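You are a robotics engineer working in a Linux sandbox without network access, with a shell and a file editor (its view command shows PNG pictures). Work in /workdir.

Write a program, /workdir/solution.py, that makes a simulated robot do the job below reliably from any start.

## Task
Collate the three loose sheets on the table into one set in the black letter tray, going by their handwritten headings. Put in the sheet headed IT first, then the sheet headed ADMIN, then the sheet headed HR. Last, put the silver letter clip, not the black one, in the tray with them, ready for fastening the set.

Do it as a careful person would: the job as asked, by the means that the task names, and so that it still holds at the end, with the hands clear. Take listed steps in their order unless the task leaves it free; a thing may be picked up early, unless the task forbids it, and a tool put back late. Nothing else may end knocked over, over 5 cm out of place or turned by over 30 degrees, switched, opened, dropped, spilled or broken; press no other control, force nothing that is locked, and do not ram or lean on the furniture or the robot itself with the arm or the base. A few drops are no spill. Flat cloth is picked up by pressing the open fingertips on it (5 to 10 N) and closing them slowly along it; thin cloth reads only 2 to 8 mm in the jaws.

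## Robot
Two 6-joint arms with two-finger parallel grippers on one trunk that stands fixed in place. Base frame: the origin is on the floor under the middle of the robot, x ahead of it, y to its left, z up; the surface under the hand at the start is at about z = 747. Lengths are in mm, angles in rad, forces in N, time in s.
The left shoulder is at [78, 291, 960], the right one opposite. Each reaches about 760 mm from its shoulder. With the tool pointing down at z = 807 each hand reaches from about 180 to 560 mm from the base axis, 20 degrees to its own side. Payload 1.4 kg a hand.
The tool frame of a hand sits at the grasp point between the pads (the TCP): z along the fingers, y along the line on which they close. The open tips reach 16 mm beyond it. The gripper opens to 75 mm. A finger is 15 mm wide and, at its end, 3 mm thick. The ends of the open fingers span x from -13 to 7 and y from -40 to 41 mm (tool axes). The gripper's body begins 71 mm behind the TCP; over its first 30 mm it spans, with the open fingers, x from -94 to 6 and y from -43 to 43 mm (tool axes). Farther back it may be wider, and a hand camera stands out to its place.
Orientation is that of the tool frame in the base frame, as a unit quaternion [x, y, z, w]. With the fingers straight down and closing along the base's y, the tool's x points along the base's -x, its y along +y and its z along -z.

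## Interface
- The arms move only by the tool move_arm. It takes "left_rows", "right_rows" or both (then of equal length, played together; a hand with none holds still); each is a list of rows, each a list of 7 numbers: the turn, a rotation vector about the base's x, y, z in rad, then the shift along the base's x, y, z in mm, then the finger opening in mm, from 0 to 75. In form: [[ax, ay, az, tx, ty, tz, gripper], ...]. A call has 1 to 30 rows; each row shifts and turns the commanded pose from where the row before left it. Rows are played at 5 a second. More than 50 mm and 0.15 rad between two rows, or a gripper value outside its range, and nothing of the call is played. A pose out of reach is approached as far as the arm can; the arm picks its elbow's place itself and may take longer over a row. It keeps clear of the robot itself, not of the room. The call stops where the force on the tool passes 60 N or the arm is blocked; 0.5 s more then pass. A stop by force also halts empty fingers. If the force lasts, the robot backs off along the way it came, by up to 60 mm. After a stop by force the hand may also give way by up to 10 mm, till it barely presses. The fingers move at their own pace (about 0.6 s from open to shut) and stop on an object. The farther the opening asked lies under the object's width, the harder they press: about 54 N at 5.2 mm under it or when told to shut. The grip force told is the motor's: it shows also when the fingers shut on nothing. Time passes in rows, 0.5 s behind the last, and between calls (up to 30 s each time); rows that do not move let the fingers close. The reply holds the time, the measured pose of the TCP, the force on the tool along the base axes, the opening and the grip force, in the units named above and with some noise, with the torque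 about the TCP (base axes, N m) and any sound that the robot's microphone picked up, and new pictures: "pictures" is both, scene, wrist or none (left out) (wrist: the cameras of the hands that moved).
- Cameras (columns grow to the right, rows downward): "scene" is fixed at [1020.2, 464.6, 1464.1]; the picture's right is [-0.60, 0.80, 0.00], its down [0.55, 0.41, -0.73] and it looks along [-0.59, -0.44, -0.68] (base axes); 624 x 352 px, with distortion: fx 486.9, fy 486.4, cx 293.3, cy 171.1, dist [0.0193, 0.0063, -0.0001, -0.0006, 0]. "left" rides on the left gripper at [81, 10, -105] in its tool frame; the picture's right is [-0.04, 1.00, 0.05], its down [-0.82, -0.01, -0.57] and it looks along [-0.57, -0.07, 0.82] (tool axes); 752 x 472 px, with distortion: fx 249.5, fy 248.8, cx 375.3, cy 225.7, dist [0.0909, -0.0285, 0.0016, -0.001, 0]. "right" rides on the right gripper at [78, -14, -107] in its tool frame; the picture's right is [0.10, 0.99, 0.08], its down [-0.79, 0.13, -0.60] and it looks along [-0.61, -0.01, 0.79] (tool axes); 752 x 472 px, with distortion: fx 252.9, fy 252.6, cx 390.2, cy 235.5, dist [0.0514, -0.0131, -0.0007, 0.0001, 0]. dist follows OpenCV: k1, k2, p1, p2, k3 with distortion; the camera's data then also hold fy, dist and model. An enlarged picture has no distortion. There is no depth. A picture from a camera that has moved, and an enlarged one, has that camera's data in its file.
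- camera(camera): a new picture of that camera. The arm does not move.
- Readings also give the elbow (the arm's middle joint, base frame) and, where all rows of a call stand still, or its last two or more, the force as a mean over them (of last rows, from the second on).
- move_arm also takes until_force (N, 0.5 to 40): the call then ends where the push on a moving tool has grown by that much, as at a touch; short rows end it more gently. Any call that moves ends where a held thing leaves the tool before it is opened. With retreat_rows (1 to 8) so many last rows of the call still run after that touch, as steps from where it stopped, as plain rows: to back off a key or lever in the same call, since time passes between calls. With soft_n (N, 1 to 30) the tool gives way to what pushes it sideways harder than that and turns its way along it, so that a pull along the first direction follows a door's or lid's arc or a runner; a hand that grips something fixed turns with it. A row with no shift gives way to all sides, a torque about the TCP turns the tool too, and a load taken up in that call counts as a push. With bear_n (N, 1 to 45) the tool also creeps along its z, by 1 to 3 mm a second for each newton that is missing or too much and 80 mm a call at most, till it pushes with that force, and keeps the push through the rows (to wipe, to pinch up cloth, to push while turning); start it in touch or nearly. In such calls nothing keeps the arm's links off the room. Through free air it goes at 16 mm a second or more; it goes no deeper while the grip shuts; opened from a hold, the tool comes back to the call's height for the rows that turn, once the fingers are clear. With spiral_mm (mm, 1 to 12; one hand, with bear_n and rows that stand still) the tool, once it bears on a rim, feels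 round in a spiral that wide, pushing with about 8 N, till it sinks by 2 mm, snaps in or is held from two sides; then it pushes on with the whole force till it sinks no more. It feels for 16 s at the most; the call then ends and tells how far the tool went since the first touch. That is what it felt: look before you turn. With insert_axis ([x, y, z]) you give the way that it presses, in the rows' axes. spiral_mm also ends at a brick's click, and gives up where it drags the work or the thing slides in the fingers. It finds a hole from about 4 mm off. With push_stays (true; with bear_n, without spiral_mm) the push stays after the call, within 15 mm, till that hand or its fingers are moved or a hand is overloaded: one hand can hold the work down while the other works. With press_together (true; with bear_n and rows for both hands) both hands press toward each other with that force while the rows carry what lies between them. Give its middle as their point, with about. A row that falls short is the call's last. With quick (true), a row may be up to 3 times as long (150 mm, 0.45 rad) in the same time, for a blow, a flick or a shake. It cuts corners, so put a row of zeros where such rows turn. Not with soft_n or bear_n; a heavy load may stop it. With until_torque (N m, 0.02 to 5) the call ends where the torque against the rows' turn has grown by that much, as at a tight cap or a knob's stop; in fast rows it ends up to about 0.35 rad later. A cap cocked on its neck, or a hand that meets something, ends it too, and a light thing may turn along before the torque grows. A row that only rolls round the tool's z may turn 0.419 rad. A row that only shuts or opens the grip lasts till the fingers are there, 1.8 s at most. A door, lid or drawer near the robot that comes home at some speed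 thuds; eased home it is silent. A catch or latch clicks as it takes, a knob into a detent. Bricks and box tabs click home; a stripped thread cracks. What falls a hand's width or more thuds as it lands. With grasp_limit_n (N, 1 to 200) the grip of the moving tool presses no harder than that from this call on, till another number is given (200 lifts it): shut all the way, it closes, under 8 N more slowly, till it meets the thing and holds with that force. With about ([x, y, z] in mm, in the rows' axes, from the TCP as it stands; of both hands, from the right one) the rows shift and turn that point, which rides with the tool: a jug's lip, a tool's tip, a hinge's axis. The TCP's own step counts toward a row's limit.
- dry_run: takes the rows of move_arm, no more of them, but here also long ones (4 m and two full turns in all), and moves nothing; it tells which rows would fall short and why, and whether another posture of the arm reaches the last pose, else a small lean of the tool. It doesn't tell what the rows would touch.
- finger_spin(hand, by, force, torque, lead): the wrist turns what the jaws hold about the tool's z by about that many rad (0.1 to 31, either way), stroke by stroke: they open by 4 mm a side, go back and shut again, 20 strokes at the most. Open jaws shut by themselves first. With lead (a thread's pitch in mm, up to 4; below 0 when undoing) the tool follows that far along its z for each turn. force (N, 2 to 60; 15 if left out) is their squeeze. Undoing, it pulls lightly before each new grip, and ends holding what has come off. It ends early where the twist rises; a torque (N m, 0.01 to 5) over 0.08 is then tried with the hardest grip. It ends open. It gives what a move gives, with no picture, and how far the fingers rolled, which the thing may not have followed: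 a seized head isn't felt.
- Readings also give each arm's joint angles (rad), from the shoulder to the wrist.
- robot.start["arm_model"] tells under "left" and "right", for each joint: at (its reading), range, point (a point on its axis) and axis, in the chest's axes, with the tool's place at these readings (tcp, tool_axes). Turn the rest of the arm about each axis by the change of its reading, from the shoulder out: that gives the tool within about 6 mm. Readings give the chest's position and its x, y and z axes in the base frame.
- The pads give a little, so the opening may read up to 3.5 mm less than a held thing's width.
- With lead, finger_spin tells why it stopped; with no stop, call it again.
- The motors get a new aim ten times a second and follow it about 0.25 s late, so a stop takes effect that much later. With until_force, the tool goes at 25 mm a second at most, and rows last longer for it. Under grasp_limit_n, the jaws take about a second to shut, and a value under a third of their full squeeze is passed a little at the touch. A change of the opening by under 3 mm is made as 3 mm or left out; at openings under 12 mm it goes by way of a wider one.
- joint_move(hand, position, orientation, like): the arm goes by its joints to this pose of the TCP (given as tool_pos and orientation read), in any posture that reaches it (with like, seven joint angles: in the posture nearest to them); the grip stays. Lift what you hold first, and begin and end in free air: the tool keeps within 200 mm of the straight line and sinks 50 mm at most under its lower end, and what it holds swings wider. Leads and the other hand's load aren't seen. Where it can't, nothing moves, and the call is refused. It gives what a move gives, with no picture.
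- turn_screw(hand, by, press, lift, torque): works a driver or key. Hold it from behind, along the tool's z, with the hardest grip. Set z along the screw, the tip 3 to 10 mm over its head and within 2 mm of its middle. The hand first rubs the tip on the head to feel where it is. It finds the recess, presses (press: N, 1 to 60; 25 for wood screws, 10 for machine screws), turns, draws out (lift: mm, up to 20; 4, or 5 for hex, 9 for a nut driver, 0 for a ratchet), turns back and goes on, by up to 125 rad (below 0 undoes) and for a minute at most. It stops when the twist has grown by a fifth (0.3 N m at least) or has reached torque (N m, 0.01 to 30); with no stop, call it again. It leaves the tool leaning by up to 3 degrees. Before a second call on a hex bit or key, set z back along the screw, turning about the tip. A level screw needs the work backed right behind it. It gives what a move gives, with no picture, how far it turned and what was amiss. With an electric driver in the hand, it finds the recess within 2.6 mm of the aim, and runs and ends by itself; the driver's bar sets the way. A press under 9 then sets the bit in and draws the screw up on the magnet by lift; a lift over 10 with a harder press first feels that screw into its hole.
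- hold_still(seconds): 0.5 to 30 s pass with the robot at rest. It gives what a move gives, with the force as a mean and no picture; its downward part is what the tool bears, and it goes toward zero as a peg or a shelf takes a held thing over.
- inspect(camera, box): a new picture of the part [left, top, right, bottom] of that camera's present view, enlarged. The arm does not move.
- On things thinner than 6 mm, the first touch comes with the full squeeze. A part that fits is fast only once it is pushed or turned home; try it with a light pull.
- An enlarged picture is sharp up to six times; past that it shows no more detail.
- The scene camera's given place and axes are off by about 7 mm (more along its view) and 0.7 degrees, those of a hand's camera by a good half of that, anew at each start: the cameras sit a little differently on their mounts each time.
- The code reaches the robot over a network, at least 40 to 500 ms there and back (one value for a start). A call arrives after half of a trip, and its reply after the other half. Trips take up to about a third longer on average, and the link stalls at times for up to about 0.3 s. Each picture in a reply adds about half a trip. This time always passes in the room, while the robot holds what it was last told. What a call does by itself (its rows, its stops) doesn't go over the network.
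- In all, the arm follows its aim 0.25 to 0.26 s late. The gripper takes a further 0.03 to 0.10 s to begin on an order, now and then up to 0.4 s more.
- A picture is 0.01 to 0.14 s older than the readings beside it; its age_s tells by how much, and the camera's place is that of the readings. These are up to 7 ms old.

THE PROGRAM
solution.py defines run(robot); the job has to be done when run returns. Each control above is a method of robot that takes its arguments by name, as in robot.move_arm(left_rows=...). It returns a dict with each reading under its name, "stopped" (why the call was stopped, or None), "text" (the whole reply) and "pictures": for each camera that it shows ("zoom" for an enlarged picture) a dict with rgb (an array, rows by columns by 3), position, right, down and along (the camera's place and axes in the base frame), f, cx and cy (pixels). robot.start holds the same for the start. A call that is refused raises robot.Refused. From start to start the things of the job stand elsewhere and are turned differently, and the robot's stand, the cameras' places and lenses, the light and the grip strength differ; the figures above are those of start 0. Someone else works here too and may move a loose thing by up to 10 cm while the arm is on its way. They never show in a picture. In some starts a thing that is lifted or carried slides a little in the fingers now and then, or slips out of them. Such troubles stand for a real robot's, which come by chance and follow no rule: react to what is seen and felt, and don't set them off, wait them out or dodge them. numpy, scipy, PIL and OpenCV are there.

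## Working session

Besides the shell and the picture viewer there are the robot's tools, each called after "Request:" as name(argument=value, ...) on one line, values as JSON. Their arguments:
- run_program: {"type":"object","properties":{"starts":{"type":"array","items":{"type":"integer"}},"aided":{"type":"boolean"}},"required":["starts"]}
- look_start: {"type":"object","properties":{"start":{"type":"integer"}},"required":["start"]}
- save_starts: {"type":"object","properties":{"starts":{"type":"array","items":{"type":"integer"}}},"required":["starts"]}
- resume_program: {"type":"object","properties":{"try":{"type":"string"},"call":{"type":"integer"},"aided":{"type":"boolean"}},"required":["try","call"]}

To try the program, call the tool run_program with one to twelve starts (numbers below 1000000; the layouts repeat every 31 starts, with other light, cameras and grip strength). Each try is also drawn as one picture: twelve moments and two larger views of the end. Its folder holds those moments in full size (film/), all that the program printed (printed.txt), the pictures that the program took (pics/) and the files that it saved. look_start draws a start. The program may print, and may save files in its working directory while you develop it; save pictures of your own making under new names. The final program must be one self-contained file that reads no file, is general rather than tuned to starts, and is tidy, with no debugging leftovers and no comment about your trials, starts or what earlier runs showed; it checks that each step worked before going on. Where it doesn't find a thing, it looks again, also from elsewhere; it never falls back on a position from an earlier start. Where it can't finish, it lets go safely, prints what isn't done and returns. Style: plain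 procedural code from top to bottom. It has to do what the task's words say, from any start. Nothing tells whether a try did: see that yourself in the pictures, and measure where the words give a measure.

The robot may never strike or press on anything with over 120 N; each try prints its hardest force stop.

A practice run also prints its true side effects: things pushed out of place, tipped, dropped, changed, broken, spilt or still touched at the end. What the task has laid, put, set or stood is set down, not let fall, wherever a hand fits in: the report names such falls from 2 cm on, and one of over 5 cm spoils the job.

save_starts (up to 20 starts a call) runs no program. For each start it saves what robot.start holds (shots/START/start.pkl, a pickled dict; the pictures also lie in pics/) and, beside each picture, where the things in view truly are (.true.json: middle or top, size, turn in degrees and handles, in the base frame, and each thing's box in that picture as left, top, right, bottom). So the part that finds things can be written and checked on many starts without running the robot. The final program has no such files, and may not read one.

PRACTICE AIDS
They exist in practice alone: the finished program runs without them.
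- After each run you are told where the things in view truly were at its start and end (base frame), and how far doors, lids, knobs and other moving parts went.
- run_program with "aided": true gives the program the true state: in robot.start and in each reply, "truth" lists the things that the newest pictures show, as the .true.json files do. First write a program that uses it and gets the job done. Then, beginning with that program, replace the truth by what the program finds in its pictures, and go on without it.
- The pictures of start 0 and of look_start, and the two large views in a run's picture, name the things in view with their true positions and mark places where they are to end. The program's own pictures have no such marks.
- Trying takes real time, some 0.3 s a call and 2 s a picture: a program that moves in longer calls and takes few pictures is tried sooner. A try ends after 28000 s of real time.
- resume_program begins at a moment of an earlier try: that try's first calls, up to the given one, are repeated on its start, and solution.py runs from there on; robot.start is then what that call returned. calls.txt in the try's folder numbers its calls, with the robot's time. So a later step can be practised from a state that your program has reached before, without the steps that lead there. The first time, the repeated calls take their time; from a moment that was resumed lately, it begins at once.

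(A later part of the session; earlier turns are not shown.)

```bash
cd /workdir && cat src/p1* src/p2*
```

```text
"""Collates three sheets in the letter tray by their headings and adds the silver clip."""
import itertools
from contextlib import suppress

import cv2
import numpy as np
from scipy.ndimage import map_coordinates
from scipy.optimize import least_squares
from scipy.spatial.transform import Rotation

HEADINGS = ("IT", "ADMIN", "HR")
UP = np.array([0.0, 0.0, 1.0])
SHEET = np.array([148.5, 105.0])        # half length and half width of A4
TRAY = np.array([158.5, 118.0, 57.0])   # half length, half width and height at scale 1
TABLE_HEIGHT = 750.0                    # roughly; the survey measures it
RANDOM = np.random.default_rng(0)


# ---------------------------------------------------------------- geometry
# A thing is a dict with its kind and its pose [x, y, z, yaw, scale]. Its own x runs
# along its length, away from the table's front edge, and its own y to the left.

def axes(yaw):
    """The level unit vectors ahead and to the left at this yaw."""
    return np.array([np.cos(yaw), np.sin(yaw), 0.0]), np.array([-np.sin(yaw), np.cos(yaw), 0.0])


def wrap(angle, period=2 * np.pi):
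    return (angle + period / 2) % period - period / 2


def to_base(pose, points):
    return np.asarray(points, float) @ np.array([*axes(pose[3]), UP]) + pose[:3]


def to_own(pose, points):
    return (np.asarray(points, float) - pose[:3]) @ np.array([*axes(pose[3]), UP]).T


def sample_edges(edges, spacing):
    """Points along edges (start, end, normal of one face, normal of the other face)."""
    rows = []
    for start, end, one, other in np.array(edges, float):
        length = np.linalg.norm(end - start)
        count = max(1, round(length / spacing))
        outward = (one + other) / np.linalg.norm(one + other)
        for i in range(count):
            rows.append([start + (end - start) * (i + 0.5) / count, outward, (end - start) / length, one, other])
    return np.array(rows)


def edges_of(kind):
    x, y, z = np.eye(3)
    if kind == "clip":
        return clip_edges()
    if kind == "table":
        return [(-700 * y, 200 * y, z - 0.01 * x, -z - 0.01 * x)]
    a, b = (SHEET if kind == "sheet" else TRAY[:2])[:, None] * np.array([x, y])
    sides = [(a - b, a + b, x), (b - a, b + a, y), (-b - a, -b + a, -y), (-a - b, -a + b, -x)]
    if kind == "sheet":
        return [(p, q, 0.01 * out + z, 0.01 * out - z) for p, q, out in sides]
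    top, lip, post, foot = TRAY[2] * z, 3 * x + 11 * z, 32 * y, 0.965
    edges = [(p + top, q + top, out, z) for p, q, out in sides[:3]]
    edges += [(p * foot, q * foot, out, -z) for p, q, out in sides]
    return edges + [(-a - b + post + lip, -a + b - post + lip, -x, z)]


def outline(kind, poses, eye, spacing):
    """For each pose: edge points, outward and lengthwise directions, and which are on the silhouette."""
    model = sample_edges(edges_of(kind), spacing)
    turns = Rotation.from_rotvec(poses[:, 3:4] * UP).as_matrix()
    points, outward, along, one, other = (model[:, i] @ turns.transpose(0, 2, 1) for i in range(5))
    points = points * poses[:, None, 4:] + poses[:, None, :3]
    sight = eye - points
    return points, outward, along, (sight * one).sum(-1) * (sight * other).sum(-1) < 0


# ---------------------------------------------------------------- pictures
# A view is a picture with its camera and with the hand's error: the turn about the TCP
# and the shift that lead from the pose that was read to the true one.

def ramp(value, zero, one):
    return np.clip((value - zero) / (one - zero), 0, 1)


def make_view(picture, tcp, error):
    """Sorts the pixels into table top, paper and dark, against the table's own colour."""
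    logs = np.log(cv2.GaussianBlur(picture["rgb"].astype(np.float32), (0, 0), 1.2) + 4)
    light = logs[..., :2].mean(-1)
    blue = logs[..., 2] - light
    wood = light > np.percentile(light, 97) - 0.6
    wood &= blue < np.percentile(blue[wood], 5) + 0.14
    light, blue = light - np.median(light[wood]), blue - np.median(blue[wood])
    dark = ramp(light, -0.85, -1.25)
    table = ramp(blue, 0.17, 0.09) * (1 - dark)
    paper = ramp(blue, 0.21, 0.31) * (1 - dark)
    return dict(picture=picture, tcp=np.array(tcp), error=np.array(error, float), light=light, blue=blue,
                dark=dark, bright=1 - dark, dim=ramp(light, -0.15, -0.3) * (1 - dark), table=table, paper=paper)


def camera_of(view):
    """The camera's true place, and its axes as rows."""
    picture, turn = view["picture"], Rotation.from_rotvec(view["error"][:3])
    eye = turn.apply(picture["position"] - view["tcp"]) + view["tcp"] + view["error"][3:]
    return eye, turn.apply([picture["right"], picture["down"], picture["along"]])


def project(view, points):
    picture = view["picture"]
    eye, frame = camera_of(view)
    local = (points - eye) @ frame.T
    depth = np.maximum(local[..., 2], 1e-2)
    x, y = local[..., 0] / depth, local[..., 1] / depth
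    k1, k2, p1, p2, k3 = picture.get("dist", np.zeros(5))
    r2 = np.minimum(x * x + y * y, 4.0)
    radial = 1 + r2 * (k1 + r2 * (k2 + r2 * k3)) + np.clip(2 * (p2 * x + p1 * y), -0.1, 0.1)
    return np.stack([picture["f"] * (x * radial + p2 * r2) + picture["cx"],
                     picture.get("fy", picture["f"]) * (y * radial + p1 * r2) + picture["cy"]], -1)


def sample(image, pixels, order=1):
    return map_coordinates(image, [pixels[..., 1], pixels[..., 0]], order=order)


def edge_votes(view, kind, inner, outer):
    """How much each pair of pixels looks like the inside and the outside of a thing of this kind."""
    def at(name, pixels):
        return sample(view[name], pixels, 0)

    inside, outside = at("light", inner), at("light", outer)
    if kind == "tray":      # its glossy walls mirror the table, so they are only somewhat darker
        black = ramp(inside, -0.3, -0.55)
        return black * ramp(outside - inside, 0.2, 0.45) * at("bright", outer) - 0.5 * (1 - black) * at("table", inner)
    drop = ramp(inside - outside, 0.15, 0.35)       # as from the table to the floor
    if kind == "table":
        return at("table", inner) * at("bright", outer) * np.maximum(drop, 1 - at("table", outer))
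    return at("paper", inner) * np.maximum(at("table", outer), drop * at("dim", outer)) - 0.5 * at("table", inner)


def agreement(view, kind, poses, gap, turns=None):
    """How much of the outline the picture shows at each pose, also with the camera turned further."""
    points, outward, _, seen = outline(kind, poses, camera_of(view)[0], 30)
    inner, outer = points - gap * outward, points + gap * outward
    if turns is not None:
        pivot, turns = view["tcp"] + view["error"][3:], Rotation.from_rotvec(turns).as_matrix()
        inner, outer = (inner - pivot) @ turns + pivot, (outer - pivot) @ turns + pivot
    votes = edge_votes(view, kind, project(view, inner), project(view, outer))
    return (votes * seen).sum(-1) / np.maximum(seen.sum(-1), 1)


def anneal(score, middle, reach, count=4000):
    """The values within reach of the middle that score best, by a random search from coarse to fine."""
    reach = np.array(reach, float)
    tries = middle + reach * RANDOM.uniform(-1, 1, (count, len(reach)))
    tries[:40] = middle
    step = reach * 1.5 / count ** (1 / np.count_nonzero(reach))
    for gap in (24, 18, 13, 10, 7, 5, 5):
        best = tries[np.argsort(-score(tries, gap) - score(tries, gap / 2))[:40]]
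        tries = np.vstack([best, np.repeat(best, 20, 0) + step * RANDOM.normal(size=(800, len(reach)))])
        step = step * 0.7
    return best[0]


def falling_image(view, thing):
    """An image whose values fall from the thing's inside to its outside."""
    if thing["kind"] == "sheet":
        return view["blue"] + 0.3 * view["light"]
    if thing["kind"] == "tray":
        return -np.exp(view["light"])
    face_shows = to_own(thing["pose"], camera_of(view)[0])[0] < -60
    return np.exp(view["light"]) if face_shows else -view["blue"]


def match_edges(view, thing, width):
    """Finds the picture's edges within this many pixels of the thing's outline."""
    points, outward, along, seen = (v[0] for v in outline(thing["kind"], thing["pose"][None], camera_of(view)[0], 8))
    pixels = project(view, points)
    normal = (project(view, points + along) - pixels)[:, ::-1] * [1, -1]
    normal /= np.linalg.norm(normal, axis=1, keepdims=True) + 1e-9
    normal *= np.sign(((project(view, points + outward) - pixels) * normal).sum(1, keepdims=True))
    steps = np.arange(-width, width + 0.1, 0.25)
    line, across = pixels[:, None] + normal[:, None] * steps[:, None], normal[:, None]
    image = falling_image(view, thing)
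    gate = edge_votes(view, thing["kind"], line - 3.5 * across, line + 3.5 * across) > 0.4
    strength = (sample(image, line - across) - sample(image, line + across)) * gate * (1 - 0.2 * (steps / width) ** 2)
    peak = strength.argmax(1)
    normal[outward[:, 2] < -0.5] *= 0.3       # the tray's foot blurs into its shadow, so it counts less
    found = np.flatnonzero(seen & (strength.max(1) > 0.03) & (abs(steps[peak]) < width))
    return found, line[found, peak[found]], normal[found]


def refine(sightings, free, widths=(12, 7, 4)):
    """Fits outlines to the pictures' edges.

    sightings: (view, things) pairs; all things are kept at the first one's height.
    free: (array, expected values, spread) for each array to adjust in place; spread 0 holds a value.
    """
    spread = np.concatenate([s for _, _, s in free])
    middle = np.concatenate([m for _, m, _ in free])
    values = np.concatenate([a for a, _, _ in free])
    loose = spread > 0

    def misfit(x, pairs):
        values[loose] = middle[loose] + x * spread[loose]
        for (array, _, _), part in zip(free, np.split(values, np.cumsum([len(a) for a, _, _ in free]))):
            array[:] = part
        errors = [x]
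        for view, thing, (found, pixels, normal) in pairs:
            thing["pose"][2] = pairs[0][1]["pose"][2]
            points = to_base(thing["pose"], models[thing["kind"]][found] * thing["pose"][4])
            off = ((project(view, points) - pixels) * normal).sum(1)
            errors.append(0.5 * np.sign(off) * np.sqrt(np.log1p(off * off)))
        return np.concatenate(errors)

    models = {kind: sample_edges(edges_of(kind), 8)[:, 0] for kind in ("table", "tray", "sheet")}
    x = (values - middle)[loose] / spread[loose]
    for width in widths:
        pairs = [(view, thing, match_edges(view, thing, width)) for view, things in sightings for thing in things]
        x = least_squares(misfit, x, args=(pairs,), max_nfev=30).x
        misfit(x, pairs)


# ---------------------------------------------------------------- finding things

LOOSE = np.array([40, 40, 0, 0.3, 0])               # spread of a thing that may have moved
HAND_ERROR = np.array([0.06] * 3 + [7.0] * 3)       # spread of a hand's error
SCENE_ERROR = np.array([0.012] * 3 + [8.0] * 3)     # and of the scene camera's


def shown(views, thing):
    """The share of the thing's outline that the best of the views shows."""
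    return max(agreement(view, thing["kind"], thing["pose"][None], 6)[0] for view in views)


def bare(view, thing):
    """The share of the thing's outline inside which the view shows the bare table."""
    points, outward, _, seen = outline(thing["kind"], thing["pose"][None], camera_of(view)[0], 15)
    return sample(view["table"] * (1 - view["dim"]), project(view, points - 5 * outward)[seen]).mean()


def search(views, kind, middle, reach, count=4000):
    def score(poses, gap):
        return sum(agreement(view, kind, poses, gap) for view in views)
    return dict(kind=kind, pose=anneal(score, np.array(middle, float), reach, count))


def loosened(things):
    return [(thing["pose"], thing["pose"].copy(), LOOSE) for thing in things]


def aim_view(view, things):
    """Turns the view's camera until the things lie where the picture shows them."""
    def score(turns, gap):      # narrow gaps tell the tray's rim from the slots under it
        return sum(agreement(view, thing["kind"], thing["pose"][None], max(gap / 2, 4), turns) for thing in things)
    view["error"][:3] += anneal(score, np.zeros(3), [0.2] * 3)


def region(view, corners):
    """The mask of the pixels that the hull of these corners covers."""
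    steps = np.linspace(0, 1, 12)[:, None, None, None]
    pixels = project(view, (corners[:, None] * steps + corners * (1 - steps)).reshape(-1, 3))
    mask = np.zeros(view["light"].shape, np.uint8)
    cv2.fillConvexPoly(mask, cv2.convexHull(np.int32(np.clip(pixels, -3000, 3000))), 1)
    return mask > 0


def corners_of(pose, half, heights=(0,)):
    return to_base(pose, [(i * half[0], j * half[1], z) for i in (-1, 1) for j in (-1, 1) for z in heights])


def region_of(view, thing):
    size = TRAY * thing["pose"][4] + 4 if thing["kind"] == "tray" else np.r_[SHEET + 6, 0]
    return region(view, corners_of(thing["pose"], size, (0, size[2])))


def without(view, things):
    """The view with no paper where these things are."""
    paper = view["paper"]
    for thing in things:
        paper = paper * ~region_of(view, thing)
    return dict(view, paper=paper)


def find_sheets(views, world, side):
    """The sheets on the table to this side of the tray, also those that lie partly under others."""
    table, sign = world["table"]["pose"], 1 if side == "left" else -1
    middle = to_base(table, [300, to_own(table, world["tray"]["pose"][:3])[1] + sign * 330, 0])
    sheets = []
    for _ in HEADINGS:
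        rest = [without(view, [world["tray"], *sheets]) for view in views]
        sheet = search(rest, "sheet", [*middle, table[3], 1], [280, 210, 0, np.pi / 2, 0], 12000)
        if shown(rest, sheet) < 0.2:
            break
        refine([(view, [sheet]) for view in views], loosened([sheet]))
        sheet["pose"][3] = table[3] + wrap(sheet["pose"][3] - table[3], np.pi)
        sheets.append(sheet)
    return sheets


def flatten(view, image, pose, half, step, height=0):
    """The image as seen from straight above a pose: rows run toward its near end, columns to its right."""
    x, y = np.meshgrid(np.arange(half[0], -half[0], -step), np.arange(half[1], -half[1], -step), indexing="ij")
    pixels = project(view, to_base(pose, np.stack([x, y, 0 * x + height], -1))).astype(np.float32)
    return cv2.remap(image, pixels, None, cv2.INTER_LINEAR)


# ---------------------------------------------------------------- headings

LEGIBLE = {word: 0.83 - 0.026 * len(word) for word in HEADINGS}     # short words match by chance more easily
STROKES = {     # block capitals, one unit high
    "A": [[(0, 0), (0.35, 1), (0.7, 0)], [(0.12, 0.35), (0.58, 0.35)]],
    "D": [[(0, 0), (0, 1), (0.35, 0.92), (0.6, 0.65), (0.6, 0.35), (0.35, 0.08), (0, 0)]],
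    "H": [[(0, 0), (0, 1)], [(0.55, 0), (0.55, 1)], [(0, 0.5), (0.55, 0.5)]],
    "I": [[(0.07, 0), (0.07, 1)]],
    "M": [[(0, 0), (0.05, 1), (0.36, 0.4), (0.68, 1), (0.72, 0)]],
    "N": [[(0.08, 0), (0.08, 1), (0.66, 0), (0.66, 1)]],
    "R": [[(0, 0), (0, 1), (0.4, 1), (0.58, 0.85), (0.5, 0.62), (0, 0.48), (0.6, 0)]],
    "T": [[(0.05, 1), (1.05, 1)], [(0.55, 1), (0.55, 0)]],
}


def write_word(word, height, stretch, slant, rise):
    """The word in one of many hands, at a pixel a millimetre, with the blank paper that sets it off from print."""
    strokes, left = [], 0
    for letter in word:
        strokes += [np.array(stroke) + [left, 0] for stroke in STROKES[letter]]
        left = np.vstack(strokes)[:, 0].max() + 0.2
    strokes = [stroke @ [[stretch, -rise * stretch], [slant, -1]] * height for stroke in strokes]
    low, high = np.vstack(strokes).min(0) - (16, 9), np.vstack(strokes).max(0) + (16, 9)
    image = np.zeros(np.int32(high - low)[::-1], np.uint8)
    cv2.polylines(image, [np.int32((stroke - low) * 16) for stroke in strokes], False, 255, 1, cv2.LINE_AA, 4)
    return cv2.GaussianBlur(image.astype(np.float32), (0, 0), 1.5)


def ink_of(view, pose):
    """How much darker than the paper round it each square millimetre of the sheet is."""
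    page = flatten(view, view["picture"]["rgb"][..., 1:].mean(-1).astype(np.float32), pose, SHEET - 2, 0.5)
    page = cv2.resize(page, None, fx=0.5, fy=0.5, interpolation=cv2.INTER_AREA) + 1
    blank = cv2.medianBlur(np.uint8(np.clip(page, 1, 255)), 15).astype(np.float32)
    lit = cv2.erode(np.uint8(blank > 0.45 * np.percentile(blank, 80)), np.ones((7, 7)))
    return np.float32(ramp(1 - page / blank, 0.03, 0.2) * lit)


def heading_scores(view, pose):
    """How well each heading matches the writing at either end of the sheet, either way up."""
    ink = cv2.GaussianBlur(np.pad(ink_of(view, pose), [(12, 12), (20, 20)]), (0, 0), 1.5)
    ink += RANDOM.normal(0, 0.02, ink.shape).astype(np.float32)     # blank paper matches nothing
    ends = [ink[:68], ink[-68:], ink[:68][::-1, ::-1].copy(), ink[-68:][::-1, ::-1].copy()]
    hands = list(itertools.product((17, 19, 21.5, 24), (0.8, 0.88, 0.95, 1.02, 1.12), (0, 0.25), (-0.12, 0, 0.12)))
    return {word: max(cv2.matchTemplate(end, written, cv2.TM_CCOEFF_NORMED).max()
                      for written in (write_word(word, *hand) for hand in hands) for end in ends)
            for word in HEADINGS}


# ---------------------------------------------------------------- the clip
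# Its own x runs from the jaws to the handles. Polished metal takes on any colour, so its edges are matched.

def clip_edges():
    jaw = [(-24, -25, 2), (-24, 25, 2), (-8, 25, 17), (-8, -25, 17), (-24, -25, 2)]
    barrel_ends = [[(-8, 24 * side, 12), (6, 24 * side, 10), (6, 17 * side, 10)] for side in (1, -1)]
    handle = [(-8, 17, 17), (12, 17, 25), (19, 12, 28), (22, 4, 29)]
    handle += [(x, -y, z) for x, y, z in reversed(handle)]
    return [(start, end, np.cross(end - start, UP), np.zeros(3))
            for line in map(np.array, (jaw, *barrel_ends, handle)) for start, end in zip(line, line[1:])]


def clip_agreement(view, poses, gap):
    points, across, along, _ = outline("clip", poses, camera_of(view)[0], 4)
    votes = 0
    for direction, weight in ((across, 1.0), (along, -0.5)):
        one, other = project(view, points - gap * direction), project(view, points + gap * direction)
        step = np.hypot(sample(view["light"], one) - sample(view["light"], other),
                        sample(view["blue"], one) - sample(view["blue"], other))
        votes = votes + weight * np.tanh(step / 0.3)
    return votes.mean(-1)


def fit_clip(view, middle, reach):
    pose = anneal(lambda poses, gap: clip_agreement(view, poses, 1.5 + gap / 8), np.array(middle, float), reach, 6000)
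    face = flatten(view, np.exp(view["light"]), pose, (20, 16), 1, 17)
    return dict(kind="clip", pose=pose, fit=clip_agreement(view, pose[None], 2)[0], shine=np.percentile(face, 90))


def ground_of(view, world):
    """The mask of the table, the sheets and the tray, without what lies on them."""
    tray = world["tray"]["pose"]
    ground = np.maximum(view["table"], region_of(view, world["tray"]))
    size = TRAY * tray[4]
    inside = region(view, corners_of(tray, SHEET - 8, (6,))) & region(view, corners_of(tray, size - 12, (size[2],)))
    if view["paper"][inside].sum() > inside.sum() / 2:
        ground[inside] = (view["paper"] * (view["light"] > np.median(view["light"][inside]) - 0.4))[inside]
    for sheet in world["sheets"]["left"] + world["sheets"]["right"]:
        ground = np.maximum(ground, region_of(view, sheet) * (1 - view["dark"]))
    return np.float32(ground)


def find_clips(view, world, middle, half):
    """The clip-sized things round a place, on the table or on paper, each with how well the clip's shape fits."""
    area = np.array([*middle[:2], world["table"]["pose"][2], 0, 1])
    blobs = np.uint8(flatten(view, ground_of(view, world), area, (half, half), 2, 10) < 0.5)
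    _, _, boxes, middles = cv2.connectedComponentsWithStats(cv2.morphologyEx(blobs, cv2.MORPH_OPEN, np.ones((4, 4))))
    clips = []
    for (_, _, width, height, size), (column, row) in zip(boxes[1:], middles[1:]):
        if 500 < 4 * size < 5000 and 2 * max(width, height) < 100:
            place = to_base(area, [half - 2 * row, half - 2 * column, 0])
            clips.append(fit_clip(view, [*place, 0, 1], [15, 15, 0, np.pi, 0]))
    return clips
```

```bash
cd /workdir && cat src/p3* src/p4*
```

```text
# ---------------------------------------------------------------- the hands
# A hand is a dict with its newest readings and its error. The error changes with the arm's
# posture, so it is kept by the posture's name. All aims are true poses, not readings.

SHOULDER = {"left": np.array([60.0, 300.0]), "right": np.array([60.0, -300.0])}     # the first joints' axes
REACH = 720                                         # of the fingertips on the table, from that axis
JOINTS = [0, 1, 3, 4, 5, 6]                         # those of the arm's model that turn
LOWER_MARGIN = [0.1, 0.1, 0.5, 0.1, 0.33, 0.1]      # from their limits, and from a straight elbow or wrist
UPPER_MARGIN = [0.1, 0.1, 0.1, 0.12, 0.33, 0.1]
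LEAST_WIDTH = {"sheet": 0.7, "tray": 1.5, "clip": 44.0}     # that the shut fingers read on these things


class Setback(Exception):
    """A step has not worked."""


def read(hand, reply):
    side = hand["side"]
    hand.update(tcp=np.array(reply[side + "_tool_pos"]), turn=Rotation.from_quat(reply[side + "_orientation"]),
                width=reply[side + "_width"], angles=np.array(reply[side + "_joint angles"])[JOINTS])


def new_hand(robot, side):
    hand = dict(robot=robot, side=side, opening=robot.start[side + "_width"], error=np.zeros(6), errors={})
    hand["model"] = {name: np.array(values) for name, values in robot.start["arm_model"][side].items()}
    hand["chest"] = np.array(robot.start["chest position"])
    read(hand, robot.start)
    return hand


def tool_at(hand, angles):
    """The tool's place and its rotation matrix at these joint angles."""
    model = hand["model"]
    turns = Rotation.from_rotvec(model["axis"][JOINTS] * (angles - model["at"][JOINTS])[:, None]).as_matrix()
    place, frame = model["tcp"], model["tool_axes"].T
    for turn, point in zip(turns[::-1], model["point"][JOINTS][::-1]):
        place, frame = turn @ (place - point) + point, turn @ frame
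    return hand["chest"] + place, frame


def reachable(hand, aims):
    """For each of these aims in turn, the nearest that the arm can take. The attitude gives way first."""
    def misfit(angles, place, frame):
        there, turned = tool_at(hand, angles)
        return np.r_[there - place, 25 * (turned - frame).ravel()]

    low, high = hand["model"]["range"][JOINTS].T + [LOWER_MARGIN, np.negative(UPPER_MARGIN)]
    shift, turn = hand["error"][3:], Rotation.from_rotvec(hand["error"][:3])
    angles, nearest = np.clip(hand["angles"], low, high), []
    for aim in aims:
        as_read = aim[0] - shift, (turn.inv() * aim[1]).as_matrix()
        angles = least_squares(misfit, angles, bounds=(low, high), args=as_read, xtol=1e-4, ftol=1e-4).x
        place, frame = tool_at(hand, angles)
        nearest.append((place + shift, turn * Rotation.from_matrix(frame)))
    return nearest


def in_reach(hand, aim):
    place, turn = reachable(hand, [aim])[0]
    return np.linalg.norm(place - aim[0]) < 2 and (turn * aim[1].inv()).magnitude() < 0.03


def take_posture(hand, name):
    hand["error"] = hand["errors"].setdefault(name, hand["error"].copy())


def attitude(yaw, tilt=0.0, roll=0.0):
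    """The tool rolled about its fingers, which point down and by tilt toward yaw."""
    return Rotation.from_euler("ZYZ", [yaw, np.pi - tilt, roll])


def place_of(hand):
    return hand["tcp"] + hand["error"][3:]


def attitude_of(hand):
    return Rotation.from_rotvec(hand["error"][:3]) * hand["turn"]


def tip_at(point, turn, opening=0):
    """The aim that puts the lower fingertip of a leaning tool at this point."""
    return point + turn.apply([0, np.sign(turn.as_matrix()[2, 1]) * (opening / 2 + 3), -16]), turn


def rows_for(shift, turn, pace):
    count = int(max(1, np.ceil(np.linalg.norm(shift) / pace), np.ceil(np.linalg.norm(turn) / 0.12)))
    return [np.r_[turn, shift] / count] * count


def play(hand, rows, opening=None):
    """Plays these rows, and tells whether they were all in reach."""
    if opening is not None:
        hand["opening"] = opening
    rows = [[*map(float, row), float(np.clip(hand["opening"], 0, 75))] for row in rows]
    for first in range(0, len(rows), 30):
        reply = hand["robot"].move_arm(**{hand["side"] + "_rows": rows[first:first + 30]})
        read(hand, reply)
        if reply["stopped"]:
            raise Setback(f"the {hand['side']} arm was stopped: {reply['stopped']}")
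        if "out of reach" in reply["text"]:
            return False
    return True


def move(hand, *aims, opening=None, pace=35):
    """Goes through these aims (place, attitude) by pace millimetres a row, as nearly as the arm can."""
    def rows_between(one, other, pace):
        return rows_for(other[0] - one[0], (other[1] * one[1].inv()).as_rotvec(), pace)

    way = [(place_of(hand), attitude_of(hand))]
    for aim in aims:
        for row in rows_between(way[-1], aim, pace):
            way.append((way[-1][0] + row[3:], Rotation.from_rotvec(row[:3]) * way[-1][1]))
    way[1:] = reachable(hand, way[1:])
    if np.linalg.norm(way[-1][0] - aims[-1][0]) > 15:
        raise Setback(f"a place is out of the {hand['side']} hand's reach")
    for _ in range(3):
        if play(hand, [row for one, other in zip(way, way[1:]) for row in rows_between(one, other, pace + 5)], opening):
            return
        passed = np.argmin([np.linalg.norm(place - place_of(hand)) for place, _ in way[:-1]])
        way[:passed + 1] = [(place_of(hand), attitude_of(hand))]
    if np.linalg.norm(way[-1][0] - place_of(hand)) > 60:
        raise Setback(f"the {hand['side']} arm does not get any farther")


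def settle(hand, aim, pace=15, within=2.5):
    """Goes to an aim and makes up for what the joints' friction leaves of the way."""
    move(hand, aim, pace=pace)
    share = 0.7
    for _ in range(6):
        rest = aim[0] - place_of(hand)
        if np.linalg.norm(rest) < within:
            break
        nudge(hand, share * rest)
        if (aim[0] - place_of(hand)) @ rest < -0.5 * rest @ rest:      # a stretched arm overshoots
            share /= 2
    if np.linalg.norm(aim[0] - place_of(hand)) > 15:
        raise Setback(f"the {hand['side']} hand does not get to where it is needed")


def nudge(hand, shift, pace=10, yaw=0.0, opening=None):
    play(hand, rows_for(shift, yaw * UP, pace), opening)


def grip(hand, opening):
    play(hand, [np.zeros(6)] * 3, opening)


def check_grip(hand, what):
    if hand["width"] < LEAST_WIDTH[what]:
        raise Setback(f"the {what} is not in the fingers")


def bearing(hand, point):
    """The distance and the yaw of a point from the arm's shoulder."""
    x, y = point[:2] - SHOULDER[hand["side"]]
    return np.hypot(x, y), np.arctan2(y, x)


def tilt_for(hand, point):
    """The least tilt at which the tool reaches this point."""
    return np.clip((bearing(hand, point)[0] - 455) / 250, 0, 1.0)


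def press(hand, depth):
    """Moves the aim under a touch. The soft arm gives way upward and outward, so the aim also comes inward."""
    distance, yaw = bearing(hand, hand["tcp"])
    nudge(hand, -depth * (UP + 0.6 * ramp(distance, 300, 550) * axes(yaw)[0]), pace=5)


def touch_down(hand, depth):
    """Goes down in steps until the tool stops following, and leaves the aim this deep under the touch."""
    lag, limit = 0.0, 20.0      # until the tool is under way, its joints may merely stick
    for _ in range(35):
        before = hand["tcp"][2]
        nudge(hand, -3 * UP)
        sunk = before - hand["tcp"][2]
        lag, limit = (lag + 3 - sunk, limit) if sunk < 1.5 else (0.0, 7.0)
        if lag > limit:
            nudge(hand, (7 - min(depth, 7)) * UP)
            press(hand, max(depth, 7) - 7)
            return
    raise Setback("the hand has not met the surface under it")


def rise(hand, height):
    """Goes straight up to at least this height."""
    if place_of(hand)[2] < height - 10:
        move(hand, (np.r_[place_of(hand)[:2], height], attitude_of(hand)), pace=25)


def look(hand):
    picture = hand["robot"].camera(camera=hand["side"])["pictures"][hand["side"]]
    return dict(make_view(picture, hand["tcp"], hand["error"]), camera=hand["side"])


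def look_across(robot, error):
    picture = robot.camera(camera="scene")["pictures"]["scene"]
    return dict(make_view(picture, picture["position"], error), camera="scene")


def look_closely(robot, view, corners):
    """An enlarged view of what lies between these corners, or None if it is out of sight."""
    pixels, size = project(view, corners), view["light"].shape[::-1]
    low, high = np.clip(pixels.min(0) - 4, 0, size), np.clip(pixels.max(0) + 4, 0, size)
    if min(high - low) < 20:
        return None
    reply = robot.inspect(camera=view["camera"], box=[int(value) for value in (*low, *high)])
    return dict(picture=reply["pictures"]["zoom"], tcp=view["tcp"], error=view["error"])


# ---------------------------------------------------------------- looking round
# The world is a dict with the tray and its place, the table's front edge, the sheets on either side of the tray and
# the scene camera's error. That camera tells what has moved; a hand's camera then tells the hand's error.

LOOKOUTS = {    # x, y, z, yaw and tilt of the tool
    "left": [(390, 350, 1000, -1.5, 0.0), (300, 180, 1020, 0.6, 0.15), (330, 380, 1020, 0.3, 0.2),
             (420, 520, 975, -0.9, 0.0)],
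    "right": [(370, -370, 1030, 1.4, 0.1), (500, -270, 1020, 1.4, 0.35), (380, -250, 1020, 0.1, 0.2)],
}
ROUNDS = {"left": (2, 0, 3, 1), "right": (0, 1, 2)}     # the lookouts, from the one where the hand stands aside


def landmarks(world):
    return [world["tray"], world["table"], *world["sheets"]["left"], *world["sheets"]["right"]]


def go_to_lookout(hand, number):
    *place, yaw, tilt = LOOKOUTS[hand["side"]][number]
    rise(hand, TABLE_HEIGHT + 180)
    take_posture(hand, "lookout")
    move(hand, (np.array(place, float), attitude(yaw, tilt)), opening=0)


def stand_aside(hand):
    go_to_lookout(hand, ROUNDS[hand["side"]][0])


def adjust(views, world):
    """Fits the views' errors and the things' poses together, with the table's height and the tray's size."""
    tray, *others = landmarks(world)
    free = [(view["error"], np.zeros(6), SCENE_ERROR if view["camera"] == "scene" else HAND_ERROR) for view in views]
    free.append((tray["pose"], np.r_[tray["pose"][:2], TABLE_HEIGHT, tray["pose"][3:]], LOOSE + [0, 0, 8, 0, 0.1]))
    refine([(view, landmarks(world)) for view in views], free + loosened(others), (12, 8, 5, 4))


def read_world(views):
    """The world as these views show it, or None if they do not show the tray and the table's edge."""
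    tray = search(views[:1], "tray", [500, 50, TABLE_HEIGHT, 0, 1.08], [200, 280, 0, np.pi / 2, 0.14], 20000)
    world = dict(tray=tray, scene_error=views[0]["error"])
    for used in (views[:1], views):
        for view in used[1:]:
            aim_view(view, landmarks(world))
            adjust([views[0], view], world)
        front = [*to_base(tray["pose"], [-300, 0, 0]), tray["pose"][3], 1]
        world["table"] = search(used, "table", front, [100, 100, 0, 0.4, 0])
        world["sheets"] = {side: find_sheets(used, world, side) for side in SHOULDER}
        adjust(used, world)
    return world if shown(views, tray) > 0.45 and shown(views, world["table"]) > 0.25 else None


def survey(robot, hands):
    for number in range(3):
        for hand in hands.values():
            go_to_lookout(hand, number)
        world = read_world([look_across(robot, np.zeros(6)), *map(look, hands.values())])
        if world:
            return dict(world, tray_place=world["tray"]["pose"].copy())
    raise Setback("the letter tray is not to be seen")


def follow(view, world, thing):
    """Finds the thing anew if the view shows that it has left its place."""
    view = without(view, [other for other in landmarks(world) if other is not thing and other["kind"] != "table"])
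    if bare(view, thing) > 0.06 or shown([view], thing) < 0.3:
        found = search([view], thing["kind"], thing["pose"], [130, 130, 0, 0.6, 0], 8000)
        gone = bare(view, found) < bare(view, thing) - 0.06
        if shown([view], found) > (0.3 if gone else 0.65):
            refine([(view, [found])], loosened([found]))
            thing["pose"][:] = found["pose"]
    refine([(view, [thing])], [(thing["pose"], thing["pose"].copy(), LOOSE / 10)], (5, 3))


def watch(robot, world, *sheets):
    """Takes a picture with the scene camera, and follows the tray and these sheets in it."""
    scene = look_across(robot, world["scene_error"])
    for thing in (world["tray"], *sheets):
        follow(scene, world, thing)
    if bare(scene, world["tray"]) > 0.4:
        raise Setback("the letter tray is no longer to be seen")
    return scene


def fit_hand(hand, world, views, sheets):
    """Fits the hand's error and the poses of these sheets to the scene camera's view and the hand's."""
    scene, view = views
    free = [(view["error"], np.zeros(6), HAND_ERROR), *loosened(sheets)]
    refine([(view, landmarks(world)), (scene, sheets)], free, (16, 10, 6, 4))
    hand["error"][:] = view["error"]


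def sight(hand, world, *sheets):
    """Looks with the scene camera and the hand's, and brings the hand's error and these sheets up to date."""
    views = [watch(hand["robot"], world, *sheets), look(hand)]
    aim_view(views[1], landmarks(world))
    fit_hand(hand, world, views, sheets)
    if any(shown(views, sheet) < 0.15 for sheet in sheets):
        raise Setback("the sheet is no longer where it was seen")
    return views


def look_over(hand, world, number):
    """Finds the sheets on the hand's side anew, from this lookout."""
    go_to_lookout(hand, number)
    scene = watch(hand["robot"], world)
    world["sheets"][hand["side"]] = find_sheets([scene], world, hand["side"])
    views = [scene, look(hand)]
    aim_view(views[1], landmarks(world))
    fit_hand(hand, world, views, world["sheets"][hand["side"]])
    world["sheets"][hand["side"]] = find_sheets(views, world, hand["side"])
    fit_hand(hand, world, views, world["sheets"][hand["side"]])
    return views


def read_heading(robot, views, pose):
    """The heading that these views show best on a sheet at this pose, or None, and how clearly."""
    closer = [look_closely(robot, view, corners_of(pose, SHEET)) for view in views]
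    scores = [item for view in closer if view for item in heading_scores(view, pose).items()]
    return max([(None, 0), *((word, score - LEGIBLE[word]) for word, score in scores)], key=lambda item: item[1])


def find_headed(hands, world, heading):
    """The sheet with this heading, and the hand on its side of the tray."""
    sides = sorted(hands, key=lambda side: not world["sheets"][side])
    for number, side in itertools.product(range(3), sides):
        hand = hands[side]
        views = look_over(hand, world, number)
        readings = [(*read_heading(hand["robot"], views, sheet["pose"]), sheet) for sheet in world["sheets"][side]]
        readings = [(score, sheet) for word, score, sheet in readings if word == heading]
        if readings:
            return hand, max(readings, key=lambda reading: reading[0])[1]
    raise Setback(f"no sheet headed {heading} is to be seen")
```

```bash
cd /workdir && cat src/p5* src/p6*
```

```text
# ---------------------------------------------------------------- the sheets
# A flat sheet cannot be pinched from above without a crease, so it is taken by its faces: on the right
# at the table's edge, and on the left, where the robot's beam bars the edge, at a corner that curls up.

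OVERHANG = 56       # of a sheet beyond the table's edge, for the grip there


def from_left(yaw, tilt):
    return attitude(yaw - np.pi / 2, tilt, -np.pi / 2)


def from_front(yaw, tilt):
    return attitude(yaw, tilt, np.pi / 2)


def scoop(hand, world, sheet):
    """Slides the lower finger along the table and under the sheet's far left corner, grips it and returns it."""
    def beside(height):
        point = to_base(sheet["pose"], [SHEET[0] - 10, SHEET[1] + 25, height])
        return tip_at(point, from_left(sheet["pose"][3], 1.05), 30)

    take_posture(hand, "scoop")
    move(hand, beside(150), beside(85), opening=30)
    sight(hand, world, sheet)
    move(hand, beside(50))
    settle(hand, beside(14))
    touch_down(hand, 4)
    ahead, left = axes(sheet["pose"][3])
    nudge(hand, -(to_own(sheet["pose"], place_of(hand))[1] - to_own(sheet["pose"], beside(0)[0])[1] + 46) * left, pace=5)
    nudge(hand, -40 * ahead - 10 * left + 8 * UP, pace=5)
    grip(hand, 0)
    return sheet


def overhang_of(world, pose):
    return -to_own(world["table"]["pose"], to_base(pose, [-SHEET[0], 0, 0]))[0]


def far_left_corner(world, sheet):
    """In the tray's axes."""
    return to_own(world["tray"]["pose"], to_base(sheet["pose"], [*SHEET, 0]))


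def caught(world, sheet):
    """Whether the sheet's corner is wedged against the tray's wall."""
    return all(abs(far_left_corner(world, sheet)[:2]) < TRAY[:2] * world["tray"]["pose"][4] + [0, 4])


def stroke(hand, world, sheet):
    """Draws the sheet toward the table's edge with a fingertip, and returns it as it lies then.

    A free sheet is turned square on the way. A caught one is drawn by its left margin and straight
    along the tray, since its corner slides along the wall only under a pull that runs nearly that way.
    """
    table, tray, pose = world["table"]["pose"], world["tray"]["pose"], sheet["pose"]
    ahead, left = axes(table[3])

    def over(height):
        """Near the end, where no other sheet lies under it, until that end gets to the table's edge."""
        overhang = overhang_of(world, pose)
        inset = 34 if overhang < -50 else max(overhang, OVERHANG) + 38
        if caught(world, sheet):
            points = [to_base(pose, [inset + 30 * (overhang >= -50) - SHEET[0], SHEET[1] - 22, height])]
        else:
            points = [to_base(pose, [inset - SHEET[0], offset, height]) for offset in range(0, 70, 5)]
        point = next((point for point in points if bearing(hand, point)[0] < 680), points[-1])
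        return point, from_front(bearing(hand, point)[1] + 0.45, max(tilt_for(hand, point) + 0.05, 0.55))

    take_posture(hand, "stroke")
    move(hand, tip_at(*over(150)), tip_at(*over(100)), opening=0)
    sight(hand, world, sheet)
    settle(hand, tip_at(*over(16)), within=4)
    touch_down(hand, 16)
    point = over(0)[0]
    if caught(world, sheet):
        nudge(hand, 10 * left, pace=4)      # this eases the corner off the wall's inside
        way, turn = (overhang_of(world, pose) - OVERHANG) * ahead, 0
    else:
        lane = to_own(table, tray[:3])[1] - TRAY[1] * tray[4] - 45 - SHEET[1]
        goal = np.r_[to_base(table, [SHEET[0] - OVERHANG, lane, 0]), table[3]]
        way, turn = to_base(goal, to_own(pose, point)) - point, wrap(table[3] - pose[3])
    way += max(0, 28 - to_own(table, point + way)[0]) * ahead
    end = hand["tcp"] + way
    nudge(hand, way, yaw=turn)
    nudge(hand, (end - hand["tcp"]) @ ahead * ahead)
    press(hand, -16)
    nudge(hand, 20 * UP, pace=5)
    look_over(hand, world, 0)
    if not world["sheets"]["right"]:
        raise Setback("the sheet is lost from sight")
    return min(world["sheets"]["right"], key=lambda found: np.linalg.norm(found["pose"][:3] - pose[:3] - way))


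def take_at_edge(hand, world, sheet):
    """Draws the sheet part way over the table's edge, grips it there, and returns it as it lies then."""
    def before(inset, height):
        return to_base(sheet["pose"], [inset - SHEET[0], 0, height]), from_front(sheet["pose"][3], 1.15)

    for strokes in itertools.count():
        if -12 < overhang_of(world, sheet["pose"]) - OVERHANG < 25:
            break
        if strokes == 7:
            raise Setback("the sheet does not come to the table's edge")
        sheet = stroke(hand, world, sheet)
    take_posture(hand, "edge")
    move(hand, before(-53, 160), before(-53, 120), opening=70)
    sight(hand, world, sheet)
    move(hand, before(-38, 70))
    settle(hand, before(-28, -6))       # low enough for an end that droops
    depth = min(overhang_of(world, sheet["pose"]) - 25, 42)
    move(hand, before(depth - 8, -6), before(depth, 9), pace=10)
    grip(hand, 30)      # the lower finger lifts the end
    settle(hand, before(min(depth, 24), 9), pace=10)
    grip(hand, 0)
    return sheet


def way_up(side, world, sheet, held):
    """The aims that peel a sheet off the table. On the right, its far left corner rises along the tray's wall."""
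    if side == "left":
        return [(to_base(sheet["pose"], [held[0] + ahead, held[1], height]), from_left(sheet["pose"][3], 1.05))
                for ahead, height in ((25, 145), (45, 285))]
    tray, corner = world["tray"]["pose"], far_left_corner(world, sheet)
    skew = wrap(sheet["pose"][3] - tray[3])
    aims = [(to_base(sheet["pose"], [held[0] + 28, held[1], 110]), from_front(tray[3] + skew, 1.15))]
    for back, height, share in ((170, 185, 0.7), (80, 255, 0.0), (80, 380, 0.0)):
        hanging = np.r_[to_base(tray, corner), tray[3] + share * skew]
        aims.append((to_base(hanging, [-back, held[1] - SHEET[1] + 10, height]), from_front(hanging[3], 1.2)))
    return aims


def way_in(side, tray, held):
    """The aims that drape a sheet into the tray. held: the grip's x and y on the sheet."""
    x, y = held
    if side == "left":      # the right edge goes down first
        lean, steps = from_left, [(x, 200, 370, 1.1), (30, -30, 370, 1.1), (30, -30, 280, 1.1), (50, 0, 200, 1.0),
                                  (x - 15, y - 35, 130, 0.9), (x, y, TRAY[2] * tray[4] + 10, 0.75)]
    else:                   # the far end goes down first
        lean, steps = from_front, [(-60, -120, 380, 1.25), (30, y, 370, 1.25), (30, y, 290, 1.25), (-15, y, 235, 1.25),
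                                   (-68, y, 170, 1.25), (-115, y, 100, 1.15), (x - 10, y, 50, 1.05), (x + 6, y, 40, 1.0)]
    return [(to_base(tray, step[:3]), lean(tray[3] + 0.055 * (side == "left"), step[3])) for step in steps]


def rehearse(hand, world):
    """Learns the hand's error in the posture in which it will lay the sheet down."""
    tray = world["tray"]["pose"]
    take_posture(hand, "tray")
    if hand["side"] == "left":
        move(hand, (to_base(tray, [70, 110, 200]), from_left(tray[3], 0.9)), opening=0)
    else:
        move(hand, (to_base(tray, [-190, 0, 170]), from_front(tray[3], 1.0)), opening=0)
    sight(hand, world)


def displaced(tray, place):
    return abs(corners_of(tray, TRAY) - corners_of(place, TRAY)).max() > 35


def put_tray_back(hand, world):
    """If a sheet has taken the tray along, slides it back to its place by its left wall."""
    def at_wall(pose, height):
        return to_base(pose, np.multiply([0, TRAY[1] - 2, TRAY[2]], pose[4]) + height * UP), attitude(pose[3], 0.2)

    tray, place = world["tray"]["pose"], world["tray_place"]
    if not displaced(tray, place):
        return
    take_posture(hand, "wall")
    move(hand, at_wall(tray, 130), opening=55)
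    sight(hand, world)
    move(hand, at_wall(tray, 45))
    settle(hand, at_wall(tray, -14))
    grip(hand, 0)
    check_grip(hand, "tray")
    settle(hand, at_wall(place, -14), pace=8, within=4)
    tray[:] = place
    grip(hand, 40)
    stand_aside(hand)
    refine([(watch(hand["robot"], world), [world["tray"]])], loosened([world["tray"]]))


def shows_filed(view, world):
    """Whether paper covers the middle of the tray's floor, and none hangs out of the tray."""
    tray, _, *sheets = landmarks(world)
    size = TRAY * tray["pose"][4]
    covered = flatten(view, np.float32(view["paper"]), tray["pose"], SHEET / 2, 4, 5).mean()
    spilt = without(view, [tray, *sheets])["paper"][region(view, corners_of(tray["pose"], size + 50, (0, size[2])))]
    return covered > 0.5 and spilt.sum() < 0.08 * region_of(view, tray).sum()


def check_filed(hand, world):
    """An arm may hide the tray, so the hand tries each of its lookouts."""
    for number in ROUNDS[hand["side"]]:
        go_to_lookout(hand, number)
        views = sight(hand, world)
        world["sheets"] = {side: find_sheets(views, world, side) for side in SHOULDER}
        if any(shows_filed(view, world) for view in views):
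            return
    raise Setback("the sheet does not lie in the tray")


def file_sheet(hands, world, heading):
    put_tray_back(hands["left"], world)
    tray, left_at = world["tray"]["pose"], world["tray"]["pose"].copy()
    hand, sheet = find_headed(hands, world, heading)
    side = hand["side"]
    stand_aside(hands["right" if side == "left" else "left"])
    if side == "left":
        clear_corner(hand, world, sheet)
    rehearse(hand, world)
    if displaced(tray, left_at):        # by someone else
        world["tray_place"] = tray.copy()
    sheet = (scoop if side == "left" else take_at_edge)(hand, world, sheet)
    check_grip(hand, "sheet")
    held = to_own(sheet["pose"], place_of(hand))[:2]
    move(hand, *way_up(side, world, sheet, held), pace=15)
    check_grip(hand, "sheet")
    world["sheets"][side] = [other for other in world["sheets"][side] if other is not sheet]
    watch(hand["robot"], world)
    if side == "right":
        put_tray_back(hands["left"], world)
    take_posture(hand, "tray")
    *way, last = way_in(side, tray, held)
    move(hand, *way, pace=15)
    settle(hand, last, pace=10)
    check_grip(hand, "sheet")
    nudge(hand, 6 * UP, pace=2, opening=20)
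    nudge(hand, attitude_of(hand).apply([0, 0, -50]), pace=8)
    check_filed(hand, world)


# ---------------------------------------------------------------- the clip

CLIP_FIT = 0.4      # the least fit of a clip's shape in a hand's view
SILVER = 0.27       # the least shine of polished metal, against the table's brightness


def find_clip(hand, world):
    """The silver clip. The scene camera shows where to look; without it, the clip has to stand out from the ground."""
    def ground_at(clip):
        return flatten(view, ground_of(view, world), clip["pose"], (20, 20), 2, 10).mean()

    for number in ROUNDS[hand["side"]]:
        go_to_lookout(hand, number)
        scene, view = sight(hand, world)
        area = SHOULDER[hand["side"]] + [400, 0], 370
        things = [thing for thing in find_clips(scene, world, *area) if thing["fit"] > 0.25]
        things += [thing for thing in find_clips(view, world, *area) if thing["fit"] > CLIP_FIT + ground_at(thing) / 3]
        clips = [fit_clip(view, thing["pose"], [25, 25, 0, np.pi, 0])
                 for thing in things if bearing(hand, thing["pose"])[0] < REACH]
        clips = [clip for clip in clips if clip["fit"] > CLIP_FIT and clip["shine"] > SILVER and ground_at(clip) < 0.88]
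        if clips:
            return max(clips, key=lambda clip: clip["fit"] + 0.3 * clip["shine"])
    raise Setback("the silver clip is not to be seen")


def clip_near(hand, world, clip):
    """The clip as the hand over it sees it. There it may mirror the black gripper, so only its shape counts."""
    view = look(hand)
    clips = [fit_clip(view, clip["pose"], [20, 20, 0, 0.3, 0]), *find_clips(view, world, clip["pose"], 150)]
    found = max(clips, key=lambda found: found["fit"] - np.linalg.norm(found["pose"][:2] - clip["pose"][:2]) / 1000)
    if found["fit"] < CLIP_FIT or np.linalg.norm(found["pose"][:2] - clip["pose"][:2]) > 45:
        raise Setback("the clip is no longer where it was seen")
    return found


def clip_grasp(hand, clip):
    """The tool's yaw and tilt for a grip on the ends of the clip's barrel.

    The tool leans only along the clip, so that both fingertips get down to what it lies on.
    """
    outward = bearing(hand, clip["pose"])[1]
    yaw = outward + wrap(clip["pose"][3] - outward, np.pi)
    beyond = clip["pose"][:3] + 27 * axes(outward)[0] + 25 * UP
    return yaw, next((tilt for tilt in np.arange(0, 0.4, 0.05) if in_reach(hand, (beyond, attitude(yaw, tilt)))), 0.4)


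def depth_in_tray(world, clip):
    """How far inside the tray's walls the clip lies."""
    tray = world["tray"]["pose"]
    return min((TRAY * tray[4] - abs(to_own(tray, clip["pose"][:3])))[:2])


def awkward(hand, world, clip):
    """Whether the camera of a tool that leans far, or the open fingers, could meet the tray."""
    return clip_grasp(hand, clip)[1] > 0.37 or abs(depth_in_tray(world, clip)) < 48


def draw_clip_nearer(hand, world, clip):
    """Slides the clip to the free space left of the tray, with a fingertip on its back."""
    def over(height):
        """With the gripper's body on the side away from the tray."""
        back = to_base(clip["pose"], [-5, 0, height])
        yaw = bearing(hand, back)[1]
        return tip_at(back + 8 * axes(yaw)[0], attitude(yaw - 0.3, max(tilt_for(hand, back) + 0.05, 0.4), -np.pi / 2))

    move(hand, over(170), over(120), opening=0)
    clip = clip_near(hand, world, clip)
    move(hand, over(60))
    clip = clip_near(hand, world, clip)
    move(hand, over(60))
    settle(hand, over(36), within=4)
    touch_down(hand, 14)
    tray = world["tray"]["pose"]
    x, y, _ = to_own(tray, clip["pose"][:3])
    past_corner = x + y > (TRAY[0] + TRAY[1]) * tray[4] + 60
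    way = to_base(tray, [60 if past_corner else x, 300, 0]) - clip["pose"][:3]
    nudge(hand, way * min(1, max(90, bearing(hand, clip["pose"])[0] - 440) / np.linalg.norm(way)))
    press(hand, -14)
    nudge(hand, 30 * UP, pace=5)
    stand_aside(hand)
    watch(hand["robot"], world)
    put_tray_back(hand, world)


def take_clip(hand, world, clip):
    """Grips the clip from above. The wrist has play, so the hand looks again until it stands right over the clip."""
    def above(height, turn):
        return to_base(clip["pose"], [-7, 0, height]) - turn.apply([-3, 0, 14]), turn

    for _ in range(3):
        if awkward(hand, world, clip):
            draw_clip_nearer(hand, world, clip)
            clip = find_clip(hand, world)
    for heights in ((170, 125), (75,)):
        turn = attitude(*clip_grasp(hand, clip))
        move(hand, *(above(height, turn) for height in heights), opening=75)
        clip = clip_near(hand, world, clip)
    for _ in range(4):
        settle(hand, above(40, attitude_of(hand)))
        clip = clip_near(hand, world, clip)
        if np.linalg.norm((above(40, attitude_of(hand))[0] - place_of(hand))[:2]) < 5:
            break
    settle(hand, above(12, attitude_of(hand)))
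    touch_down(hand, -3)
    grip(hand, 0)
    check_grip(hand, "clip")


def set_clip_down(hand, point):
    """Carries the clip over this point of a surface, sets it down by touch and lets go."""
    _, closing, fingers = attitude_of(hand).as_matrix().T
    swing = bearing(hand, point)[1] - bearing(hand, place_of(hand))[1]
    turn = attitude(np.arctan2(-closing[0], closing[1]) + swing, max(np.linalg.norm(fingers[:2]) - 0.2, 0))
    move(hand, (np.r_[point[:2], place_of(hand)[2]], turn), pace=20)
    check_grip(hand, "clip")
    settle(hand, (point + 36 * UP, turn), within=5)
    touch_down(hand, 0)
    grip(hand, hand["width"] + 16)
    nudge(hand, attitude_of(hand).apply([0, 0, -50]))


def clear_corner(hand, world, sheet):
    """Moves the clip aside if it lies where the hand has to come down beside the sheet's corner."""
    def in_the_way(point, margin):
        x, y = to_own(sheet["pose"], point)[:2] - SHEET
        return x < 95 + margin and y < 150 + margin and (y > -65 - margin or x < 30 + margin)

    clip = find_clip(hand, world)
    if in_the_way(clip["pose"][:3], 0):
        spots = [clip["pose"][:3] + [x, y, 0] for x in range(-200, 201, 20) for y in range(-200, 201, 20)]
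        spots = [spot for spot in spots if not in_the_way(spot, 30) and spot[0] > 300
                 and to_own(world["tray"]["pose"], spot)[1] > 240]
        spot = min(spots, key=lambda spot: np.linalg.norm(spot - clip["pose"][:3]) + 500 * tilt_for(hand, spot))
        take_clip(hand, world, clip)
        nudge(hand, 30 * UP)
        set_clip_down(hand, spot)
        rise(hand, spot[2] + 180)


def add_clip(hands, world):
    hand, tray = hands["left"], world["tray"]["pose"]
    stand_aside(hands["right"])
    clip = find_clip(hand, world)
    if depth_in_tray(world, clip) > 0 and awkward(hand, world, clip):
        print("The clip has fallen into the tray where the fingers cannot take it again.")
        return
    take_clip(hand, world, clip)
    rise(hand, tray[2] + TRAY[2] * tray[4] + 65)
    watch(hand["robot"], world)
    set_clip_down(hand, to_base(tray, [-40, 20, 6]))
    if depth_in_tray(world, find_clip(hand, world)) < 0:
        raise Setback("the clip does not lie in the tray")
    put_tray_back(hand, world)


# ---------------------------------------------------------------- the job

def let_go(hand, world):
    """Lowers and releases what the hand holds, backs it out along its fingers and takes it aside."""
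    refusals = (Setback, hand["robot"].Refused)
    low = world["tray"]["pose"][2] + TRAY[2] * world["tray"]["pose"][4] + 35
    if hand["opening"] == 0 and hand["width"] >= LEAST_WIDTH["sheet"]:
        with suppress(*refusals):
            nudge(hand, min(0, low - place_of(hand)[2]) * UP)
            if hand["width"] > 10:
                touch_down(hand, 0)
        with suppress(*refusals):
            grip(hand, hand["width"] + 25)
    with suppress(*refusals):
        if place_of(hand)[2] < low + 20:
            nudge(hand, attitude_of(hand).apply([0, 0, -60]))
    with suppress(*refusals):
        stand_aside(hand)


def attempt(hands, world, step, *arguments):
    """Whether the step works within a few tries."""
    for _ in range(4):
        try:
            step(hands, world, *arguments)
            return True
        except (Setback, hands["left"]["robot"].Refused) as setback:
            print("Setback:", setback)
            for hand in hands.values():
                let_go(hand, world)
    return False


def run(robot):
    hands = {side: new_hand(robot, side) for side in ("left", "right")}
    try:
        world = survey(robot, hands)
    except (Setback, robot.Refused) as setback:
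        print(f"Nothing is done: {setback}.")
        return
    steps = [(f"the sheet headed {heading}", file_sheet, heading) for heading in HEADINGS]
    steps.append(("the silver clip", add_clip))
    while steps and attempt(hands, world, *steps[0][1:]):
        print(f"In the tray: {steps.pop(0)[0]}.")
    for hand in hands.values():
        let_go(hand, world)
    if steps:
        print(f"Not done, not in the tray: {', '.join(step[0] for step in steps)}.")
```

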